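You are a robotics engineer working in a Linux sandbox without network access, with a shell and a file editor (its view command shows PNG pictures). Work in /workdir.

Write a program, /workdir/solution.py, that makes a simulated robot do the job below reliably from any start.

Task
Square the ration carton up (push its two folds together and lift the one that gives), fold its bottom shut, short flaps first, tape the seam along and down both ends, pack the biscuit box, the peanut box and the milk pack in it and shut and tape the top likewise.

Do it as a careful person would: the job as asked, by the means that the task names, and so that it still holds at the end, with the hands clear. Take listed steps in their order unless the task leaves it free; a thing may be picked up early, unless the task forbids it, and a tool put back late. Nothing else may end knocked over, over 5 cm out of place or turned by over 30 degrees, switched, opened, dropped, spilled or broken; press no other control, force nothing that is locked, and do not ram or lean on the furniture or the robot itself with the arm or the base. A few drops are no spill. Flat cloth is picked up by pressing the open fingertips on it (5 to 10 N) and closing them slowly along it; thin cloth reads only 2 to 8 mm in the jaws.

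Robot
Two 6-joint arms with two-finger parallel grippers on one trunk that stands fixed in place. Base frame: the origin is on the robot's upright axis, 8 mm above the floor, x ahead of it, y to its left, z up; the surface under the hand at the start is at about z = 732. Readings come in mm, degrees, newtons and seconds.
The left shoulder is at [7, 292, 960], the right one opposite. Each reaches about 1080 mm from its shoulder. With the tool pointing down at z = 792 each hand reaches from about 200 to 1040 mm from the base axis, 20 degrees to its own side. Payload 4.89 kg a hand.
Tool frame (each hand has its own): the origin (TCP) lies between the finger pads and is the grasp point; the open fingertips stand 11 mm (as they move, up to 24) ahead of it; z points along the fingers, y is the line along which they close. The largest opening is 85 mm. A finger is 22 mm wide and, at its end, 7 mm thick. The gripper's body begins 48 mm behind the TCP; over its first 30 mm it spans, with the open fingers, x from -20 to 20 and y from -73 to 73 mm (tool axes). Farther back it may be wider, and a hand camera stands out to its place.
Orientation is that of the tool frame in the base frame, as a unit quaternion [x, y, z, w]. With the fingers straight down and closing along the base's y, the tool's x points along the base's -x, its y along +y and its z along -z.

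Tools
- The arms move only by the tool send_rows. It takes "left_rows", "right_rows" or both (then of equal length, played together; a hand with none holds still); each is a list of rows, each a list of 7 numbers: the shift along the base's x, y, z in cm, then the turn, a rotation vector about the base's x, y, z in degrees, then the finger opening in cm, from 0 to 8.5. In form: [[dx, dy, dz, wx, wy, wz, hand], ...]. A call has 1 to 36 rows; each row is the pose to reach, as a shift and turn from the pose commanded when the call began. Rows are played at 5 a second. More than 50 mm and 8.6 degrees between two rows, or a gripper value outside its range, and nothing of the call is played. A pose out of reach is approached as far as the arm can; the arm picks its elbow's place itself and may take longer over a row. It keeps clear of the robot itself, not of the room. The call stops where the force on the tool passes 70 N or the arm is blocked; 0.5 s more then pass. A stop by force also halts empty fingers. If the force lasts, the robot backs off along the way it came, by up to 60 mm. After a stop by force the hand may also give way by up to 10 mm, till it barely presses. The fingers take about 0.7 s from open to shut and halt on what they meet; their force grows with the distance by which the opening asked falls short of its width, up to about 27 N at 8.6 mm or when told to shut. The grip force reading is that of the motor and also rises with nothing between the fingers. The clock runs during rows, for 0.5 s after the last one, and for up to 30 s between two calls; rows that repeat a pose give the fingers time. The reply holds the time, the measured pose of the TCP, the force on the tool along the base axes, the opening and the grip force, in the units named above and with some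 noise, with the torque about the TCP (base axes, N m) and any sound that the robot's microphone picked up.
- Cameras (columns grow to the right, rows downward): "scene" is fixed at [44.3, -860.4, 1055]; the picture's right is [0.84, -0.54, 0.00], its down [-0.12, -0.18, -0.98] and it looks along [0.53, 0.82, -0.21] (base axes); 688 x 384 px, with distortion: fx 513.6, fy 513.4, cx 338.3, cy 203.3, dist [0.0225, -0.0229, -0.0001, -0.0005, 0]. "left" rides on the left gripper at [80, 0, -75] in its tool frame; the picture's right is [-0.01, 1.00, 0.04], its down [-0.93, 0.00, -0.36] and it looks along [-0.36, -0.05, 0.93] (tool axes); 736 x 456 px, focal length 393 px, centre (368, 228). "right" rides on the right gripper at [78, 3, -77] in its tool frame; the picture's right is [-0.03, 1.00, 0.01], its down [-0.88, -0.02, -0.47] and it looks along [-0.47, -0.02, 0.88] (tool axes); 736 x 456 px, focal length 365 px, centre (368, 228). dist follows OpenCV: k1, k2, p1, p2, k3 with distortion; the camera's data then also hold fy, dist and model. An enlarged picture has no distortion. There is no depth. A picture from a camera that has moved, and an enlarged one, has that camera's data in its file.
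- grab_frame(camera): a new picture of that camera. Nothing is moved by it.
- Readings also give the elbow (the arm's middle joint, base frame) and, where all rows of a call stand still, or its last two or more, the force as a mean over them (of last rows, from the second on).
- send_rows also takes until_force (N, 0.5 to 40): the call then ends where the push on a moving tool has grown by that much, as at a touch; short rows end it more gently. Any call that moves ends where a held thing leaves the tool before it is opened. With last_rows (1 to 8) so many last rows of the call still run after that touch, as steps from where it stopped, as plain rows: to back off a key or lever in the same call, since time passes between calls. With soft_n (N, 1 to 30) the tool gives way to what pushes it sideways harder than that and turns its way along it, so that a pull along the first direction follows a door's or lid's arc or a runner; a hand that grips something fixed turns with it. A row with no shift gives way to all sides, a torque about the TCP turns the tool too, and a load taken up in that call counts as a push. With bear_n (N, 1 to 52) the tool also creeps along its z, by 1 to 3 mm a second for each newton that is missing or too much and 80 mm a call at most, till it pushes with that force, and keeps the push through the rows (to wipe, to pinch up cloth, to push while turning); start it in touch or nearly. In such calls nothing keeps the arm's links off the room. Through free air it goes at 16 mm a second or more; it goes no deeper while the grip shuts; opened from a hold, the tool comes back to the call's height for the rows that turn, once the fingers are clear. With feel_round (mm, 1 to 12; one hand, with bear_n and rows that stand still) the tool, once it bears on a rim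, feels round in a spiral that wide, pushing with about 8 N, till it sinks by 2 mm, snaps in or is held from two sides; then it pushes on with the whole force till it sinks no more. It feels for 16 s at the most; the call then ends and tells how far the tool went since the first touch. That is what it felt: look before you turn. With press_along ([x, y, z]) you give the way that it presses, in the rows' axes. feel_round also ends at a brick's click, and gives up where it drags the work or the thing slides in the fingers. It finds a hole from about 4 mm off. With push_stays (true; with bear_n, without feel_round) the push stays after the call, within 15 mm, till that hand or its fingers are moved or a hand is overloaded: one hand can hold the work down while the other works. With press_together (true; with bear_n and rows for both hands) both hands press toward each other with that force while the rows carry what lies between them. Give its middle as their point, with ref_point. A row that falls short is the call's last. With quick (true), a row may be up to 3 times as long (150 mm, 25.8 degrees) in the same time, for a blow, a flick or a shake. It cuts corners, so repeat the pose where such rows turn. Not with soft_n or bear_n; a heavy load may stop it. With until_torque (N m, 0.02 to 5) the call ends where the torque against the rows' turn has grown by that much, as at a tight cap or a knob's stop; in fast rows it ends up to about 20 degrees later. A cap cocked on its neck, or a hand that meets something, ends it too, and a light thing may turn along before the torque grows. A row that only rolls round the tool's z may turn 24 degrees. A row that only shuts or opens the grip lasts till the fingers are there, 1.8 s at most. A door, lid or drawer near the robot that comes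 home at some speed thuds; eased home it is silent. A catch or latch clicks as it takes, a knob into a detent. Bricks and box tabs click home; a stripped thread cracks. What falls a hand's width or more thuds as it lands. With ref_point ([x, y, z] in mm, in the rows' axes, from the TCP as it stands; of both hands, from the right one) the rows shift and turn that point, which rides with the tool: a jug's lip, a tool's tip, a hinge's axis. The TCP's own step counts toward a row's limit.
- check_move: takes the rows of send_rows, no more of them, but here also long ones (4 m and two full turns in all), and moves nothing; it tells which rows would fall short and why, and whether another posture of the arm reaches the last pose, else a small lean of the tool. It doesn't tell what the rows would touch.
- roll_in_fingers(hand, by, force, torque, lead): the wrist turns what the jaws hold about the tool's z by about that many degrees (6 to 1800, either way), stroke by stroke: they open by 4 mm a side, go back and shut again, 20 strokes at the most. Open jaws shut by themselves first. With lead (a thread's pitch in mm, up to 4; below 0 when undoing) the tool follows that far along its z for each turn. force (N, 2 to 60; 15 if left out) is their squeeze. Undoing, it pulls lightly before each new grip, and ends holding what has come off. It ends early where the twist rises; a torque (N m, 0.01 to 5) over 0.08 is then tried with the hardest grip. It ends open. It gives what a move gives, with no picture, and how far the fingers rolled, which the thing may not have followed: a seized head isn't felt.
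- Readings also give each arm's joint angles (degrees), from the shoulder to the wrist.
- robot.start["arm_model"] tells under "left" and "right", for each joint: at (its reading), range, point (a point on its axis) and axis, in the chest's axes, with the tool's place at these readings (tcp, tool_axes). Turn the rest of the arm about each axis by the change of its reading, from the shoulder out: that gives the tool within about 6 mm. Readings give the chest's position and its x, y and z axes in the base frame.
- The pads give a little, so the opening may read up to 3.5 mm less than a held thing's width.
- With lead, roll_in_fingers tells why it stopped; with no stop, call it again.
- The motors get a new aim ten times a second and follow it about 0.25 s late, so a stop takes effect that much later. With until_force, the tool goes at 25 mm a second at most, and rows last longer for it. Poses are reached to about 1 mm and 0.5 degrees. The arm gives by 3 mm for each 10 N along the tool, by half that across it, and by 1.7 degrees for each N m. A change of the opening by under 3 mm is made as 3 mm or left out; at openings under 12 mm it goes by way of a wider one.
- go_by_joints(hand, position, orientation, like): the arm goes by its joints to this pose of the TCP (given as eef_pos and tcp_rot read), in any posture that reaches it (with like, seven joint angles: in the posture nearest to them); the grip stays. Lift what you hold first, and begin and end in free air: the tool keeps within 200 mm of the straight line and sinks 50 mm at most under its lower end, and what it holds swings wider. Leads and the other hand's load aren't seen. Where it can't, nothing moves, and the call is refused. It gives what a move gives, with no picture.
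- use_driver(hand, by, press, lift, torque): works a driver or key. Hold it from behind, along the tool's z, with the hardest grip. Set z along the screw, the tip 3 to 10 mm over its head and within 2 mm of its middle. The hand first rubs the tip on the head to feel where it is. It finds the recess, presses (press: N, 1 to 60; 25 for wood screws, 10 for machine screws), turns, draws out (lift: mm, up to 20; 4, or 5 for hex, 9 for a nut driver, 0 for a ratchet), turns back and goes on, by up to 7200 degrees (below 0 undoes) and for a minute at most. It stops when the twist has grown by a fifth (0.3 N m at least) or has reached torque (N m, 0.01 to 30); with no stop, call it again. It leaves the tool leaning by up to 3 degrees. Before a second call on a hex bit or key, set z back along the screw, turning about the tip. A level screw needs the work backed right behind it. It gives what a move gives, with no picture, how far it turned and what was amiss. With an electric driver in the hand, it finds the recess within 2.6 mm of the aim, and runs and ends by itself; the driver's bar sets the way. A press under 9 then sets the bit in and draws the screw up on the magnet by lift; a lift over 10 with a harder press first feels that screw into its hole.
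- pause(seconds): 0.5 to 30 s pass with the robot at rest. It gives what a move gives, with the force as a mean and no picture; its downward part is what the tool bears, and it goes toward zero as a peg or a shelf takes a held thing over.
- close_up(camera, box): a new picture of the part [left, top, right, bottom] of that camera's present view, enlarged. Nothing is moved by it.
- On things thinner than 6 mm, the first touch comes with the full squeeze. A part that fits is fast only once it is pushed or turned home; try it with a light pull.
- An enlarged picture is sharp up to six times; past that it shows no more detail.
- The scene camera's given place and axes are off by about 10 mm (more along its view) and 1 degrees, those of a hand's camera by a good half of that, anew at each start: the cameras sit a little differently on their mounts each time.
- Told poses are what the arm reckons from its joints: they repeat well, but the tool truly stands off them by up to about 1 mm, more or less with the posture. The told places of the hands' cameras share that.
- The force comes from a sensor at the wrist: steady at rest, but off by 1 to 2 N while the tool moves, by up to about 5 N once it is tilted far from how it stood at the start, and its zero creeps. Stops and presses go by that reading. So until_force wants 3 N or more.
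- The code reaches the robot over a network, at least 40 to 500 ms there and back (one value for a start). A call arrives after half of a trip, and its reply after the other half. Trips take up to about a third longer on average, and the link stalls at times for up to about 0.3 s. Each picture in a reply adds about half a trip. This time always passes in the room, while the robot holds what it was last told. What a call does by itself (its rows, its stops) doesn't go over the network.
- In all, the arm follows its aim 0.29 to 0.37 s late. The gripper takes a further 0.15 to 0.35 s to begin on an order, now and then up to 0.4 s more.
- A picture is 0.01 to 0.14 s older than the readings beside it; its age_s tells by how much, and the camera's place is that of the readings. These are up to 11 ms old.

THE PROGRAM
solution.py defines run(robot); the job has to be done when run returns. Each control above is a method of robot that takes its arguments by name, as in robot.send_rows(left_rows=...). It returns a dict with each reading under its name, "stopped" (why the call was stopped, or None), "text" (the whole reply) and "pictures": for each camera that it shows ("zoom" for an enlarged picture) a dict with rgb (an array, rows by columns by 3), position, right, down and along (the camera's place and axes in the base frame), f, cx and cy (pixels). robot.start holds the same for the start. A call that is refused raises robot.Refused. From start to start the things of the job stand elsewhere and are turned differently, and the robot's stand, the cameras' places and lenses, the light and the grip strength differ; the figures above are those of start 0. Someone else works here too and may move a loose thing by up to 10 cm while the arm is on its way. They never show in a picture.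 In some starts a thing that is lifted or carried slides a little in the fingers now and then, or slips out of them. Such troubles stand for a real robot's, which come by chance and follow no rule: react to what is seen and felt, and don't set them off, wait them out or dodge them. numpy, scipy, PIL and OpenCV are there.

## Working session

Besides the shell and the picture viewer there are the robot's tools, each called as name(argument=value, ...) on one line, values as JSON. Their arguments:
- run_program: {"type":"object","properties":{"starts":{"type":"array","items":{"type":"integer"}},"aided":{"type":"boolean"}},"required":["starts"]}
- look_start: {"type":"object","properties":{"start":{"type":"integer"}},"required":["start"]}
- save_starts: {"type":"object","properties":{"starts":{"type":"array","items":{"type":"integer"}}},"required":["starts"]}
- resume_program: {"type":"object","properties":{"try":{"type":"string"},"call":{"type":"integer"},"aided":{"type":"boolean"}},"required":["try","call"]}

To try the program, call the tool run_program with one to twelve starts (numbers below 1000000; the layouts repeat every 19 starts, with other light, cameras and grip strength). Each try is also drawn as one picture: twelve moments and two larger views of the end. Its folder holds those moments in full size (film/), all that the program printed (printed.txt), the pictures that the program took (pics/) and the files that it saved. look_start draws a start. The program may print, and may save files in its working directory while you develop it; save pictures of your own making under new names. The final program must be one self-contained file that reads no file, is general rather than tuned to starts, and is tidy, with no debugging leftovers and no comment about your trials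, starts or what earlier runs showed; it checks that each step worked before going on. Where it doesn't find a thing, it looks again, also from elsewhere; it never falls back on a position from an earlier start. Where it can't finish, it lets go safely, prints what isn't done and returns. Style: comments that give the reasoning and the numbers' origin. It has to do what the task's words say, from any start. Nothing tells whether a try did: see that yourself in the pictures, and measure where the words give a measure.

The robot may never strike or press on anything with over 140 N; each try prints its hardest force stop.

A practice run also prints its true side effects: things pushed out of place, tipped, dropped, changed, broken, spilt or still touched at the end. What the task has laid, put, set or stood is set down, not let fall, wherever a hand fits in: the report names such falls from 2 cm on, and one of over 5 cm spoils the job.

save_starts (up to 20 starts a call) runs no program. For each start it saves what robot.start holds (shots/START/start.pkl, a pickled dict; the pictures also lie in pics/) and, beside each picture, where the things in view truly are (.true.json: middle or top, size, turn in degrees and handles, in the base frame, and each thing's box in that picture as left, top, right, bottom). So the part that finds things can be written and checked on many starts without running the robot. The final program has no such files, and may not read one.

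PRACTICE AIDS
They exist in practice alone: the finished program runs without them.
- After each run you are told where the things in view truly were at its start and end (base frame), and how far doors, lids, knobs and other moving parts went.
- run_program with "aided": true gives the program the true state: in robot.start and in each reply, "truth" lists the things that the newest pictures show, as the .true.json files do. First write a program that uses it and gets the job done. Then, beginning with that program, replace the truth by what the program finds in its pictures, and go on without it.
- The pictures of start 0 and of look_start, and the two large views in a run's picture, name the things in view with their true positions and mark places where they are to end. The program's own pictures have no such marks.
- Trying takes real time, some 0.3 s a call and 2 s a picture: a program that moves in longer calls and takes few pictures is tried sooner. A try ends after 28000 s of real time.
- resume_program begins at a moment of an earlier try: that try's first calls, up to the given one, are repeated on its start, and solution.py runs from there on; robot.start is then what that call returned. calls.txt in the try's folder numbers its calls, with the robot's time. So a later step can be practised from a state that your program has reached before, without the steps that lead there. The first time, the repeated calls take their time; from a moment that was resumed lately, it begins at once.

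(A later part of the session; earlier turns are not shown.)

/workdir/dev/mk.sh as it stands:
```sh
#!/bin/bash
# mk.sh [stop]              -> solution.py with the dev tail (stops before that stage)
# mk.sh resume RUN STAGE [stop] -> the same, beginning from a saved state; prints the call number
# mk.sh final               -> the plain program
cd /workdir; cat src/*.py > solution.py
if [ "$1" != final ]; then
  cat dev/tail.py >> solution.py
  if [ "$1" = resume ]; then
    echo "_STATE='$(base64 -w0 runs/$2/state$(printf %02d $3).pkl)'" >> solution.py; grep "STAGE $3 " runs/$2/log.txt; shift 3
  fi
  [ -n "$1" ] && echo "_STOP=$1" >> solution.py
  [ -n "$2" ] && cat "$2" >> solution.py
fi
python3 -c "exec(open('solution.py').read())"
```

```bash
cd /workdir && cat src/g_job.py
```

```text
# -------------------------------------------------------------------------------------- the job

SET_TIME = 10.0             # a crease held for that long keeps about 60 % of its bend
GENTLY = (2.5, 3.7, 5, 6.5) # squeezes in mm, each some 4 N harder: a light box is crushed from about 12 N on
TRIES = 4


class Job:
    def __init__(self, robot):
        self.hands = Hands(robot)
        self.scene = Scene(self.hands)
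        self.steps = closing_steps()
        self.bench = self.order = self.slant = self.work_place = self.turning = None
        self.held = None            # the name of what a hand holds, that hand, and its path for putting it back
        self.gun_place = None       # where the gun belongs
        self.slots = {}             # where each of the goods that are not packed yet is to go
        self.strips = {RIM_INVERTED: 0, RIM_UPRIGHT: 0}

    def stages(self):
        return [("find the things", self.find_things),
                ("square the carton up", self.square_up),
                ("stand it bottom up", self.stand_up),
                ("slide it to where there is room", self.slide_to_work),
                ("fold the bottom's short flaps", lambda: self.fold_short(RIM_INVERTED)),
                ("fold the bottom's long flaps", lambda: self.fold_long(RIM_INVERTED)),
                ("tape the bottom", lambda: self.tape(RIM_INVERTED)),
                ("tip the carton onto its end", self.tip_over),
                ("set it upright", self.set_upright),
                ("slide it clear of the goods", self.assign_slots),
                ("open its top", self.spread),
                ("pack the biscuit box", lambda: self.pack("biscuit box")),
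                ("pack the peanut box", lambda: self.pack("peanut box")),
                ("pack the milk pack", lambda: self.pack("milk pack")),
                ("slide the carton back", self.slide_back),
                ("fold the top's short flaps", lambda: self.fold_short(RIM_UPRIGHT)),
                ("fold the top's long flaps", lambda: self.fold_long(RIM_UPRIGHT)),
                ("tape the top", lambda: self.tape(RIM_UPRIGHT)),
                ("take the hands away", lambda: self.scene.travel(PARKED))]

    def persist(self, stage):
        """After a mishap, let go, put things in order and begin the stage anew."""
        for attempt in range(TRIES):
            try:
                if attempt and self.bench:
                    self.put_in_order()
                return stage()
            except Trouble as trouble:
                print(f"Letting go, because {trouble}.")
                self.let_go()
                if attempt == TRIES - 1:
                    raise

    def let_go(self):
        """Take the hands apart and up out of the work, and put back what is held."""
        hands, scene = self.hands, self.scene
        line = (hands.aim["right"] - hands.aim["left"])[:3, 3] * (1, 1, 0)
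        parted = [shift(*side * line / norm(line)) @ hands.aim[hand] for hand, side in zip(HANDS, (-20, 20))]
        with contextlib.suppress(Trouble):
            if self.held and not len(hands.load[self.held[1]]):
                (name, hand, _), self.held = self.held, None
                scene.keep(name, place(*hands.aim[hand][:2, 3], scene.table, 0), scene.sizes[name])
                scene.fallen.add(name)
            for hand in HANDS:
                if hands.width(hand) > hands.opening[hand] + 1 and not len(hands.load[hand]):
                    hands.grip(hand, hands.width(hand) + 16)
            if all(pose[2, 3] < scene.table + 220 for pose in parted):
                hands.move(HANDS, [parted], speed=60)
            for hand in HANDS:
                balls = hands.tool(hand)
                rise = scene.table + 2 * SPAN + 15 - (apply(hands.aim[hand], balls[:, :3])[:, 2] - balls[:, 3]).min()
                if rise > 0:
                    with contextlib.suppress(Trouble):
                        hands.move(hand, [shift(z=rise) @ hands.aim[hand]], speed=100)
            if self.held:
                self.put_back()
            scene.travel(PARKED)

    def put_in_order(self):
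        scene = self.scene
        if self.held:
            self.put_back()
        scene.locate_carton()
        if "gun" in scene.fallen:   # it is heavy enough to have pushed the leaflet along
            scene.find_leaflet([], scene.pose["leaflet"][:3, 3] - 220 * X)
            scene.find_again("gun")
        if self.gun_place is not None and (scene.shapes["gun"] is not GUN or apart(scene.pose["gun"], self.gun_place, 30, 15)):
            self.fetch_gun()

    @property
    def carton(self):
        return self.scene.pose["carton"]

    def way(self, step):
        return self.steps[step].best(self.carton, self.scene.obstacles("carton"))[1]

    def hover(self, name, goals, opening=SHUT):
        """Bring the hands to the poses that goals() gives for a thing, and see that it has stayed meanwhile."""
        scene, wanted = self.scene, 0.3 if name == "carton" else 0.5
        for _ in range(3):
            scene.travel(goals(), opening=opening)
            support, before = scene.still_there(name, [hand for hand, pose in goals().items() if pose is not PARKED[hand]]), scene.pose[name]
            if support > wanted:
                return
            scene.find_again(name)
            if apart(scene.pose[name], before, 20, 10):
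                break
            wanted = support - 0.12     # it is there, and only shows poorly from so near
        raise Trouble(f"the {name} has moved")

    def hover_both(self, poses, opening=SHUT):
        self.hover("carton", lambda: dict(zip(HANDS, self.carton @ poses())), opening)

    def push_between(self):
        """How hard the hands press toward each other, but for the sensors' zero."""
        line = (self.hands.aim["right"] - self.hands.aim["left"])[:3, 3]
        return (self.hands.force("right") - self.hands.force("left")) @ line / norm(line) / 2

    # Erecting

    def find_things(self):
        self.scene.survey()
        self.scene.locate_carton()
        self.bench = self.scene.bench()

    def drag_flat(self, route):
        hands = self.hands
        grip = plan_drag(route, self.scene.obstacles("carton"))
        self.hover_both(lambda: shift(z=70) @ grip)
        hands.move(HANDS, [self.carton @ shift(z=12) @ grip], speed=120)
        for hand, pose in zip(HANDS, self.carton @ shift(z=-8) @ grip):
            if not hands.touch(hand, pose):
                raise Trouble("the flat carton was not felt")
        pressed = inv(self.carton) @ shift(z=-2.5) @ np.array([hands.aim[hand] for hand in HANDS])
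        hands.move(HANDS, [self.carton @ pressed], hold=1)
        hands.move(HANDS, [pose @ pressed for pose, in refine([[pose] for pose in route], 20, 4)], speed=100, hold=1)
        hands.move(HANDS, [route[-1] @ shift(z=50) @ pressed], speed=120)
        self.scene.keep_carton(FLAT, route[-1])
        self.scene.locate_carton()

    def square_up(self):
        hands = self.hands
        self.order = 1 if self.carton[1, 0] < 0 else -1
        self.steps.update(erecting_steps(self.order))
        route = plan_erecting(self.bench, self.carton, self.order, self.scene.obstacles("carton"))[2]["slide"]
        if route:
            self.drag_flat(route)
        aside = shift(y=self.way("square")[0])
        self.hover_both(lambda: aside @ fold_grip(-14, 70)[::self.order])

        # The fingers' edges have to meet the folds to a millimetre, so each hand feels for the table.
        hands.move(HANDS, [self.carton @ aside @ fold_grip(-14, 8)[::self.order]], speed=100, hold=1)
        felt = []
        for hand in HANDS:
            if not hands.touch(hand, shift(z=-22) @ hands.aim[hand]):
                raise Trouble("the table was not felt")
            felt.append(apply(hands.pose(hand), [(PAD, 0, tip_ahead(SHUT))])[0, 2])
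        if np.ptp(felt) > 4.5:
            raise Trouble("a finger came down on something")
        self.scene.set_table(np.mean(felt))
        self.bench.height = self.scene.table
        own = np.array([shift(z=height - np.mean(felt)) for height in felt])

        def go(path, **options):
            hands.move(HANDS, own @ self.carton @ aside @ np.array(path)[:, ::self.order], **options)

        go([fold_grip(-12), fold_grip(-4)], speed=50, hold=1)
        zero = self.push_between()
        go([fold_grip(9)], speed=15, hold=1)
        if self.push_between() - zero < 8:
            raise Trouble("the folds were not felt")
        go([opened_to(angle) for angle in (5, 10, 20, 30, 40)], speed=80, hold=1)
        if self.push_between() - zero > 30:
            raise Trouble("the fold did not give")
        # Bent to 135 degrees, as far as they go, the creases spring back to square.
        go([opened_to(angle) for angle in (*range(50, 131, 10), 135)], speed=80, hold=2)
        hands.wait(SET_TIME)
        go([opened_to(angle) for angle in (125, 115, 105, 95, 88)] + off_folds(), speed=80)
        self.scene.keep_carton(TUBE, self.carton)
        self.scene.locate_carton(FLAT)
        if self.scene.shapes["carton"] is FLAT or abs(self.scene.sizes["carton"][0] - 90) > 12:
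            raise Trouble("the carton did not stay square")

    # Moving the carton

    def roll(self, parts, outcome, goal):
        """One quarter turn between the two hands, from above the walls to above them again at the goal."""
        hands, scene, before = self.hands, self.scene, self.scene.shapes["carton"]
        self.hover_both(lambda: parts[0][0], SQUEEZE_OPENING)
        way = np.array([blend(self.carton, goal, min(k / 9, 1)) for k in range(len(parts[2]))])[:, None]
        approach, squeeze, carry, leave = [frame @ np.array(part) for frame, part in zip((self.carton, self.carton, way, goal), parts)]
        hands.move(HANDS, approach, speed=120, hold=2)
        zero = self.push_between()
        line = (squeeze[0, 1] - squeeze[0, 0])[:3, 3]
        tighter = np.array([shift(*side * line / norm(line)) for side in (1.5, -1.5)])
        for _ in range(5):
            hands.move(HANDS, squeeze, speed=50, hold=2)
            if self.push_between() - zero > 10:
                break
            squeeze, carry = tighter @ squeeze, tighter @ carry
        else:
            raise Trouble("the carton was not felt between the hands")
        try:
            # Fingers that the load has pried apart count as losing their hold when they spring back, unless they are opening.
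            hands.move(HANDS, carry, speed=150, hold=2, opening=SQUEEZE_OPENING + 4, carrying=True)
            hands.move(HANDS, leave, speed=60)
        except Trouble:             # it may have fallen either way
            self.let_go()
        scene.keep_carton(outcome, goal)
        scene.locate_carton(before)
        if scene.shapes["carton"] is before:
            raise Trouble("the carton did not turn")

    def stand_up(self):
        parts = quarter_turn(END, TUBE_PROFILE, -1, *self.way("stand"))
        self.roll([np.array(part)[:, ::self.order] for part in parts], carton_shape(RIM_INVERTED, 0, 0), self.carton)

    def tip_over(self):
        self.turning = self.way("over")
        self.roll(turn_over_parts(0, *self.turning), on_end_shape(self.turning[0]), self.work_place)

    def set_upright(self):
        self.steps["upright"] = turning_step([1], self.turning[:1])
        self.roll(turn_over_parts(1, *self.way("upright")), carton_shape(RIM_UPRIGHT, 0, 0), self.work_place)

    def pull(self, route, rim):
        """Slide the standing carton along a route by one of its upright flaps."""
        if not route:
            return
        hands, scene = self.hands, self.scene
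        hand, pinch = plan_pinch(route, rim, scene.obstacles("carton"))
        self.hover("carton", lambda: {**PARKED, hand: self.carton @ shift(z=60) @ pinch}, 40)
        hands.move(hand, [self.carton @ pinch], speed=100)
        hands.grip(hand, SHUT)
        if not 1.5 < hands.width(hand) < 8:
            raise Trouble("the flap was not gripped")
        # The table's drag skews an untaped carton; a few fading swings let it spring square again.
        turned = wrap(yaw_of(route[2]) - yaw_of(route[0]))
        swings = [route[-1] @ turn(Z, np.sign(turned) * angle) for angle in (12, -9, 6, -3, 0) if abs(turned) > 30]
        hands.move(hand, [pose @ pinch for pose, in refine([[pose] for pose in route + swings], 20, 8)], speed=90, hold=2)
        hands.grip(hand, 40)
        hands.move(hand, [route[-1] @ shift(z=60) @ pinch], speed=120)
        scene.keep_carton(scene.shapes["carton"], route[-1])
        scene.locate_carton()
        if apart(self.carton, route[-1], 25, 12):
            raise Trouble("the carton did not follow the hand")

    def slide_to_work(self):
        scene = self.scene
        for name in FACES:
            scene.glance(name)
        room, _, ways, self.slant = plan_work(self.bench, self.carton, scene.pose["gun"], scene.obstacles("carton"))
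        if room < -25:
            raise Trouble("the tape gun or the carton is out of reach")
        self.steps.update(taping_steps(self.slant))
        self.pull(ways["slide"], RIM_INVERTED)
        # Its two ends are alike; from here on x is the one that points toward the robot.
        self.work_place = self.carton @ turn(Z, 180 * (abs(wrap(yaw_of(self.carton) - 210)) > 90))
        scene.keep_carton(scene.shapes["carton"], self.work_place, (scene.sizes["carton"][0], 0, 0, 0, 0))

    def filling_route(self, slots):
        goods = [(self.scene.blocks[name][0], end) for name, end in slots.items()]
        return plan_filling(self.bench, self.carton, goods, self.scene.obstacles("carton"))

    def assign_slots(self):
        """A box goes to each end, and the tall pack last between them."""
        choices = [dict(zip(GOODS, (end, -end, 0))) for end in (1, -1)]
        (_, route), self.slots = max(((self.filling_route(slots), slots) for slots in choices),
                                     key=lambda plan: plan[0][0] - 12 * bool(plan[0][1]))
        self.pull(route, RIM_UPRIGHT)

    def slide_back(self):
        if apart(self.carton, self.work_place, 14, 7):
            slide = Slide(self.carton, CARTON_FOOT, 360)
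            self.pull(slide.best(self.work_place, self.scene.obstacles("carton"))[1], RIM_UPRIGHT)

    # Folding

    def fold_short(self, rim):
        """Bent well past level, the short flaps stay down while the long ones come over them."""
        def at(angle):
            return np.array(short_flaps_at(rim, angle, *way))

        way = self.way("short")
        self.hover_both(lambda: shift(z=45) @ at(-15))
        self.hands.move(HANDS, [self.carton @ at(angle) for angle in (-15, *range(0, 141, 10), 147)], speed=60, hold=2)
        self.hands.wait(SET_TIME)
        self.hands.move(HANDS, self.carton @ np.array([at(130), at(100), at(75), shift(z=90) @ at(75)]), speed=100)
        self.scene.keep_carton(carton_shape(rim, 88, self.scene.shapes["carton"].sizes[-1]), self.carton)
        self.scene.locate_carton()

    def fold_long(self, rim):
        def at(angle):
            return np.array(long_flaps_at(rim, angle, *way))

        way, first = self.way("long"), -20 if rim == RIM_INVERTED else -75
        self.hover_both(lambda: shift(z=45 + FLAP * (1 - cosd(first))) @ at(first))
        if self.hands.move(HANDS, [self.carton @ at(angle) for angle in range(first, 91, 5)], speed=60, hold=2, until_force=28):
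            raise Trouble("the long flaps jammed")
        self.hands.wait(SET_TIME)
        self.hands.move(HANDS, self.carton @ np.array([at(80), at(60), at(40), at(25), shift(z=50) @ at(25)]), speed=100)
        self.scene.keep_carton(carton_shape(rim, 90, 52), self.carton)
        self.scene.locate_carton()

    def spread(self):
        """Bend the long flaps outward, to make room for the gripper and its camera."""
        def at(angle):
            return np.array(spread_at(angle, *way))

        way = self.way("spread")
        self.hover_both(lambda: shift(z=50) @ at(-25))
        self.hands.move(HANDS, [self.carton @ at(angle) for angle in (-25, *range(0, 91, 10))], speed=60, hold=2)
        self.hands.wait(SET_TIME)
        self.hands.move(HANDS, self.carton @ np.array([at(70), at(50), at(30), shift(z=60) @ at(30)]), speed=100)
        self.scene.keep_carton(carton_shape(RIM_UPRIGHT, 0, -52), self.carton)
        self.scene.locate_carton()

    # Handling the gun and the goods

    def take(self, name, hand, grip, width, margin, squeezes):
        """Grip a thing of that width. The fingers come open by a margin more, and shut to each of the
        squeezes less until they hold it with 5 N."""
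        hands, scene = self.hands, self.scene
        self.hover(name, lambda: {**PARKED, hand: shift(z=OVER[name == "gun"]) @ scene.pose[name] @ grip}, width + margin)
        if hands.move(hand, [scene.pose[name] @ grip], speed=25, hold=2, until_force=5):
            raise Trouble(f"the fingers came down on the {name}")
        for squeeze in squeezes:
            hands.grip(hand, max(width + 4, hands.opening[hand]))       # they make no step under 3 mm
            hands.grip(hand, width - squeeze)
            if hands.squeeze(hand) > 5:
                break
        if not hands.opening[hand] + 0.5 < hands.width(hand) or abs(hands.width(hand) - width) > 6:
            raise Trouble(f"the {name} was not gripped")
        del scene.blocks[name]

    def hold(self, name, hand, grip, balls, way_back):
        """Note what a hand holds. The grip and the balls are in the thing's frame; the way back ends just over the table."""
        self.held = (name, hand, way_back)
        self.hands.load[hand] = np.c_[apply(inv(grip), balls[:, :3]), balls[:, 3]]

    def release(self, margin):
        hand, self.held = self.held[1], None
        self.hands.load[hand] = NOTHING
        self.hands.grip(hand, self.hands.width(hand) + margin)

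    def put_back(self):
        hands, scene, (name, hand, path) = self.hands, self.scene, self.held
        scene.travel({**PARKED, hand: path[0]})
        with contextlib.suppress(OutOfReach):       # a little off its place it lies just as well
            hands.move(hand, path, speed=120, spin=30)
        with contextlib.suppress(OutOfReach):
            hands.touch(hand, shift(z=-40) @ path[-1], 7 if name == "gun" else 5)
        self.release(28 if name == "gun" else 18)
        scene.keep(name, self.gun_place.copy() if name == "gun" else scene.pose[name], scene.sizes[name])
        hands.move(hand, [shift(z=OVER[name == "gun"]) @ hands.aim[hand]], speed=120)

    def fetch_gun(self):
        """Bring a fallen gun back to its place and onto its plate. In a light grip on its butt it swings
        nose down, whichever side was up; a hard grip then keeps it so."""
        hands, scene, seen = self.hands, self.scene, self.scene.pose["gun"]
        lie = ON_ROLL if scene.shapes["gun"] is GUN_ON_ROLL else shift()
        hanging, hoisting, laying = plan_fetching(seen, lie, self.gun_place, scene.obstacles("gun"))
        self.take("gun", "right", inv(seen) @ hoisting[1], HANDLE_SIZE[1], 29, [2])
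        self.hold("gun", "right", hanging, GUN_BALLS, laying)
        hands.move("right", hoisting[2:], speed=80, hold=3)
        hands.grip("right", SHUT)
        scene.shapes["gun"] = GUN
        self.put_back()
        if not scene.locate("gun", self.gun_place):
            scene.fallen.add("gun")
            raise Trouble("the gun did not come to lie on its plate")

    def nudge(self, name):
        """Drag a box into the open under a fingertip; the pad holds it better than the table does."""
        hands, scene = self.hands, self.scene
        hand, on, route = plan_nudge(self.bench, scene.blocks[name][0], self.slots[name], self.carton, self.around(name))
        self.hover(name, lambda: {**PARKED, hand: shift(z=OVER[0]) @ route[0] @ on})
        hands.move(hand, [shift(z=15) @ route[0] @ on], speed=80)
        if not hands.touch(hand, shift(z=-8) @ route[0] @ on):
            raise Trouble(f"the {name} was not felt")
        on = inv(route[0]) @ shift(z=-1) @ hands.aim[hand]
        hands.move(hand, [pose @ on for pose in route] + [shift(z=OVER[0]) @ route[-1] @ on], speed=50)
        scene.keep(name, route[-1], scene.sizes[name])

    def around(self, name):
        return self.scene.obstacles(name, "carton") + opened_carton(self.carton)

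    def pack(self, name):
        def plan():
            scene.find_again(name)
            return plan_packing(scene.blocks[name][0], self.slots[name], self.carton, self.around(name))

        hands, scene = self.hands, self.scene
        if name in scene.fallen and scene.lies_in_carton(name):
            scene.fallen.remove(name)
            del self.slots[name], scene.blocks[name]
        if name not in self.slots:
            return
        # It may have come to lie under a flap or against a neighbour.
        room, hand, grip, placing = plan()
        if room < -4:
            self.pull(self.filling_route(self.slots)[1], RIM_UPRIGHT)
            room, hand, grip, placing = plan()
        if room < -4 and scene.sizes[name][2] < 60:
            self.nudge(name)
            room, hand, grip, placing = plan()

        size, placing = scene.sizes[name], self.carton @ placing
        balls = np.array([(x * size[0] / 3, 0, 25, 32) for x in (-1, 0, 1)])
        self.take(name, hand, grip, abs(grip[:2, 1]) @ size[:2], 16, GENTLY)
        way_back = [shift(z=height) @ hands.aim[hand] for height in (130, 25)]
        self.hold(name, hand, grip, balls, way_back)
        hands.move(hand, way_back[:1], speed=120)
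        scene.travel({hand: shift(z=OVER_SLOT) @ placing})
        hands.move(hand, [shift(z=150) @ placing], speed=80)
        if hands.move(hand, [shift(z=32) @ placing], speed=25, until_force=4.5):
            raise Trouble(f"the {name} caught on its way in")
        if not hands.touch(hand, shift(z=-20) @ placing):
            raise Trouble(f"the {name} did not meet the carton's floor")
        self.release(18)
        del self.slots[name]
        hands.move(hand, [shift(z=OVER_SLOT) @ placing], speed=100)
        scene.locate_carton()

    # Taping

    def tape(self, rim):
        """A strip that was heard to unwind all along counts unless bare card is seen; a second one always does."""
        if not self.strips[rim]:
            self.lay_strip(rim)
        if self.strips[rim] < 2 and self.scene.looks_bare(rim):
            self.lay_strip(rim)

    def hold_gun(self, grip):
        way_back = shift(z=5) @ np.array(gun_raising(self.gun_place, grip, self.scene.obstacles())[::-1])
        self.hold("gun", "right", grip, GUN_BALLS, way_back)

    def lay_strip(self, rim):
        hands, scene, grip = self.hands, self.scene, gun_grip(self.slant)
        scene.find_again("gun")
        self.take("gun", "right", grip, HANDLE_SIZE[1], 29, [HANDLE_SIZE[1]])
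        if self.gun_place is None:
            self.gun_place = scene.pose["gun"]
        self.hold_gun(grip)
        hands.move("right", gun_raising(scene.pose["gun"], grip, scene.obstacles()), spin=42)

        # The roller has to run within 10 mm of the seam, so the other camera sees how the gun sits now.
        way, yaw = self.way("tape start"), yaw_of(self.carton)
        scene.travel({**PARKED, "right": shift(z=30) @ self.carton @ tape_start(rim, way[-1])[0] @ grip})
        roll = apply(hands.pose("right") @ inv(grip), [(40, -20, 28)])[0]
        views = [scene.look(left=(roll, (yaw + side, 65, 290, yaw + side)))[0] for side in (-45, -5)]
        grip, support = fit_held_gun(views, hands.pose("right"), grip)
        if support < 0.25:
            raise Trouble("the gun does not sit right in the fingers")
        self.hold_gun(grip)

        unwound = all(self.run_tape(rim, grip, *way))
        self.strips[rim] += unwound
        self.put_back()
        scene.locate_carton()
        if not unwound:
            raise Trouble("the tape did not unwind all along")

    def run_tape(self, rim, grip, along, azimuth, tilt, elevation):
        """Lay one strip up the far end, along the seam and down the near end, and cut it. Tells for each
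        of the three whether tape was heard to unwind."""
        hands, scene, carton, top = self.hands, self.scene, self.carton, top_of(rim)
        ahead, width, heard = carton[:3, 0], hands.width("right"), []

        def at(*guns):
            return [carton @ gun @ grip for gun in guns]

        def onward(forward, up=0.0):
            return [shift(*forward * ahead + up * Z) @ hands.aim["right"]]

        def lean(end, zero, height, angle, force=ON_END):
            """Ask for more force on an end till enough is felt or the fingers yield, and tell how much that took."""
            for _ in range(4):
                hands.move("right", at(gun_on(end, height, angle, force)), speed=25, hold=3)
                felt = end * (hands.force("right") - zero) @ ahead
                if felt > (2.2 if hands.width("right") > width + 0.6 else 5.2):
                    return force
                force += min(ON_END - felt, 5)
            raise Trouble("the roller did not bear on the carton's end")

        def check():
            if hands.width("right") > width + 4:
                raise Trouble("the roller caught on an edge")

        # The left hand holds both long flaps down, until enough tape is laid to do that.
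        scene.travel({"left": carton @ straddle(rim, along, azimuth, tilt, -75)}, opening=OPEN)
        hands.move("left", [carton @ straddle(rim, along, azimuth, tilt, 12)], speed=60, hold=2)
        hands.move("right", at(*tape_start(rim, elevation)), speed=100, hold=3)
        hands.hear("rip")
        lean(-1, hands.force("right"), top - TAB, elevation)
        hands.move("right", onward(0, TAB - 4), speed=25)
        heard.append(hands.hear("rip") > 0)
        # Pressed down on the very edge the roller would slip back, so it clears that by a hair.
        hands.move("right", at(*[gun_at(x - END, top + z, elevation) for x, z in ((-2, 5), (0, 14), (6, 13), (13, 11))]),
                   speed=25, hold=2)
        check()
        hands.press("right", onward(0), ON_SEAM, -Z)
        hands.press("right", onward(HANDOVER + END - 13), ON_SEAM, -Z)
        check()

        hands.move("left", [carton @ straddle(rim, along, azimuth, tilt, -50)], speed=60)
        scene.keep_carton(carton_shape(rim, 90, 90), carton)
        scene.travel({"left": PARKED["left"]})
        hands.press("right", onward(END - 13 - HANDOVER), ON_SEAM, -Z)
        hands.move("right", onward(22), speed=25)
        check()
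        heard.append(hands.hear("rip") > 3)

        # The gun leans over for the near end only beyond the edge: leaning, it gives too much to get past it.
        along, tilt, low = self.way("tape end")
        hands.move("right", at(*[gun_at(AT_WALL + 6, top + 8, angle) for angle in np.linspace(elevation, low, 11)],
                               gun_at(AT_WALL + 6, top - 7, low)), speed=80)
        scene.travel({"left": carton @ steady(rim, along, tilt, -30)})
        hands.move("left", [carton @ steady(rim, along, tilt, 10)], speed=30, hold=3)
        zero = hands.force("right")
        force = lean(1, zero, top - 7, low)
        # The push fades as the roller runs down, so it bears harder as far as the blade allows.
        lean(1, zero, top - TAB, low, force + (4 if low < BLADE_CLEAR else 1))
        check()
        heard.append(hands.hear("rip") > 0)
        hands.move("right", at(*[gun_on(1, top - TAB, angle, 5) for angle in np.arange(low + 3, CUT + 1, 3)]), speed=60, hold=2)
        hands.move("right", at(*tape_end(rim)), speed=100)
        hands.move("left", [carton @ steady(rim, along, tilt, -40)], speed=60)
        return heard


def run(robot):
    job = Job(robot)
    stages = job.stages()
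    for number, (_, stage) in enumerate(stages):
        try:
            job.persist(stage)
        except Trouble:
            print("Not done:", "; ".join(name for name, _ in stages[number:]))
            return
```

```bash
cd /workdir && dev/mk.sh && cat dev/tail.py | head -80 && cp -r src /tmp/src_049
```

```text
# ---- dev only: record views, trace calls, save the state at each stage
import pickle as _pk, time as _time, traceback as _tb, inspect as _ins, io as _io, base64 as _b64
_D={'views':[],'n':0,'truth':[],'T':{},'fits':[]}; _STATE=_NONE=None; _STOP=999
def _P(p): return '(%.1f %.1f %.1f %.1f)'%(*p[:3,3],yaw_of(p))
def _wrap(owner,name,after):
    old=owner[name] if isinstance(owner,dict) else getattr(owner,name)
    def new(*a,**k):
        r=old(*a,**k); after(r,*a,**k); return r
    if isinstance(owner,dict): owner[name]=new
    else: setattr(owner,name,new)
def _tag():
    return '/'.join([f.function for f in _ins.stack(0) if f.function not in('new','_tag','_view','_note','look','look_round','look_with_both','view','run','_run','<module>','note','move','<lambda>','<listcomp>','go','hover_both','_fit','_run_code','_run_module_as_main')][:3]).replace('travel/travel','T')
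def _angles(T):
    T={t['name'].replace('ration carton ',''):t for t in T}; g=lambda n:'%d'%T[n]['now'] if n in T and 'now' in T[n] else '-'; c=T.get('ration carton')
    return 'W'+g('right wall')+' B '+' '.join(g(x+' bottom flap') for x in('left','right','front','back'))+' T '+' '.join(g(x+' top flap') for x in('left','right','front','back'))+(' C%s y%s t%s'%([int(x) for x in c['centre']],c['yaw'],c['tilt']) if c else '')+(' M%s'%((np.array(T['left wall']['centre'])+T['right wall']['centre'])/2) if 'left wall' in T and 'right wall' in T else '')
def _note(r,s,reply):
    _D['n']+=1
    if reply.get('truth') and reply.get('pictures'):
        _D['truth'].append((_D['n'],reply['truth'])); a=_angles(reply['truth'])
        for t in reply['truth']:
            if 'carton' not in t['name'] and t['centre'][2]<900:
                c=(np.array(t['centre']),t.get('yaw'),t.get('tilt')); o=_D['T'].get(t['name'],c); _D['T'][t['name']]=c
                if norm(o[0]-c[0])>12: _LOG.write('%d = MOVED %s %s -> %s\n'%(_D['n'],t['name'],o,c))
        if a!=_D.get('a') and a.count('-')<14: _LOG.write('%d = %s\n'%(_D['n'],a)); _D['a']=a
    x=[l for l in reply['text'].split('\n') if l.startswith('stopped') or 'out of reach' in l or 'would meet' in l]
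    if 'left_eef_pos' not in reply and not reply.get('pictures') and ('hand would' in reply['text'] or _D['n']<8): _say('CHECK',_tag(),reply['text'][:150].replace('\n',' | '))
    if 'left_eef_pos' in reply:
        F=lambda h:'(%.1f %.1f %.1f)'%tuple(s.force(h))
        _LOG.write('%d t%.0f %s L%s R%s g%.0f,%.0f w %.1f %.1f %s %s\n'%(_D['n'],reply['clock'],_tag(),F('left'),F('right'),reply['left_gripper_force'],reply['right_gripper_force'],s.width('left'),s.width('right'),reply.get('heard',''),[l.replace('the force on the tool changed by as much as was asked','touch').split('; the commanded')[0][:200] for l in x] or ''))
def _view(v,s,hand): v.n=_D['n']; _D['views'].append(dict(n=_D['n'],hand=hand,tag=_tag(),balls=np.vstack([s.balls(h) for h in HANDS]),poses={h:s.pose(h) for h in HANDS},known=dict(_D['job'].scene.pose)))
def _say(*a): _LOG.write('%d # %s\n'%(_D['n'],' '.join(map(str,a))))
def _fit(r,views,shape,pose,*a,**k):
    if 'find' in _tag().split('/') or 'genexpr' in _tag(): return
    _say('fit',_tag(),_P(r[0]),np.round(r[1],1),'%.2f'%r[2],'from',_P(pose) if np.ndim(pose) else '')
    _D['fits'].append(dict(n=_D['n'],tag=_tag(),views=[v.n for v in views],solids=[(c,apply(r[0],q)) for c,q in shape.solids(*r[1])],pose=r[0],sizes=r[1],support=r[2],start=pose))
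_wrap(Hands,'note',_note); _wrap(Hands,'view',_view); _wrap(globals(),'settle',_fit); _wrap(globals(),'find',_fit)
_wrap(globals(),'spot',lambda r,*a,**k:_say('spot',_tag(),_P(r[0]),'%.2f'%r[1]))
_wrap(Job,'way',lambda r,s,n:_say('way',n,r,'%.0f'%s.steps[n].best(s.carton,s.scene.obstacles('carton'))[0]))
_wrap(globals(),'plan_erecting',lambda r,*a:_say('plan A %.0f'%r[0],_P(r[1])))
_wrap(globals(),'plan_work',lambda r,*a:_say('plan B %.0f'%r[0],_P(r[1]),r[3]))
_wrap(globals(),'plan_packing',lambda r,*a:'best' in _tag() or _say('plan pick %.0f'%r[0],r[1]))
_wrap(globals(),'plan_filling',lambda r,*a:_say('plan C %.0f'%r[0],_P(r[1][-1]) if r[1] else 'stay'))
_wrap(Scene,'looks_bare',lambda r,*a:_say('tape bare',r))
_wrap(Job,'run_tape',lambda r,*a:_say('tape heard',r))
_wrap(Scene,'still_there',lambda r,s,n,h:_say('still',n,_tag(),'%.2f'%r))
_print=print
def print(*a,**k):
    _print(*a,**k)
    if '_LOG' in globals(): _say('PRINT',*a)
_wrap(Scene,'set_table',lambda r,s,h:_say('table %.1f'%h))
_wrap(globals(),'fit_held_gun',lambda r,v,t,g:_say('held gun',np.round(apply(g@inv(r[0]),[ROLLER])-ROLLER,1),'%.2f'%r[1]))
_wrap(globals(),'gun_raising',lambda r,*a:_say('raising',8*(len(r)-2)))
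_cs=carton_shape
def carton_shape(*a):
    s=_cs(*a); s.args=a; return s
_oe=on_end_shape
def on_end_shape(*a):
    s=_oe(*a); s.args=a; return s
def _named(): return {**globals(),**{n+'+'*k:f for n in GOODS for k,f in enumerate(FACES[n])}}
class _Save(_pk.Pickler):
    def persistent_id(s,o):
        if o is _D['job'].hands.robot: return ('robot',)
        if o is not None and o is _D['job'].scene.calibration: return ('name','_NONE')
        if isinstance(o,Shape) and hasattr(o,'args'): return ('shape',tuple(map(float,o.args)))
        if isinstance(o,(type,Shape)):
            for k,v in _named().items():
                if v is o and k!='Rotation': return ('name',k)
class _Load(_pk.Unpickler):
    def persistent_load(s,p): return s.robot if p[0]=='robot' else (carton_shape if len(p[1])>1 else on_end_shape)(*p[1]) if p[0]=='shape' else _named()[p[1]]
def _steps(job):
    job.steps={**closing_steps(),**(erecting_steps(job.order) if job.order else {}),**(taping_steps(job.slant) if job.slant is not None else {})}
_stages=Job.stages; _init=Job.__init__
def _new_init(job,robot):
    _init(job,robot); _D['job']=job; _D['first']=0
    if _STATE:
        u=_Load(_io.BytesIO(_b64.b64decode(_STATE))); u.robot=robot; _D['first'],_D['n'],d=u.load()
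        for k in('hands','scene'): d[k].__dict__={**getattr(job,k).__dict__,**d[k].__dict__}
        job.__dict__.update(d); _steps(job); job.hands.reading={**job.hands.reading,**robot.start}
```

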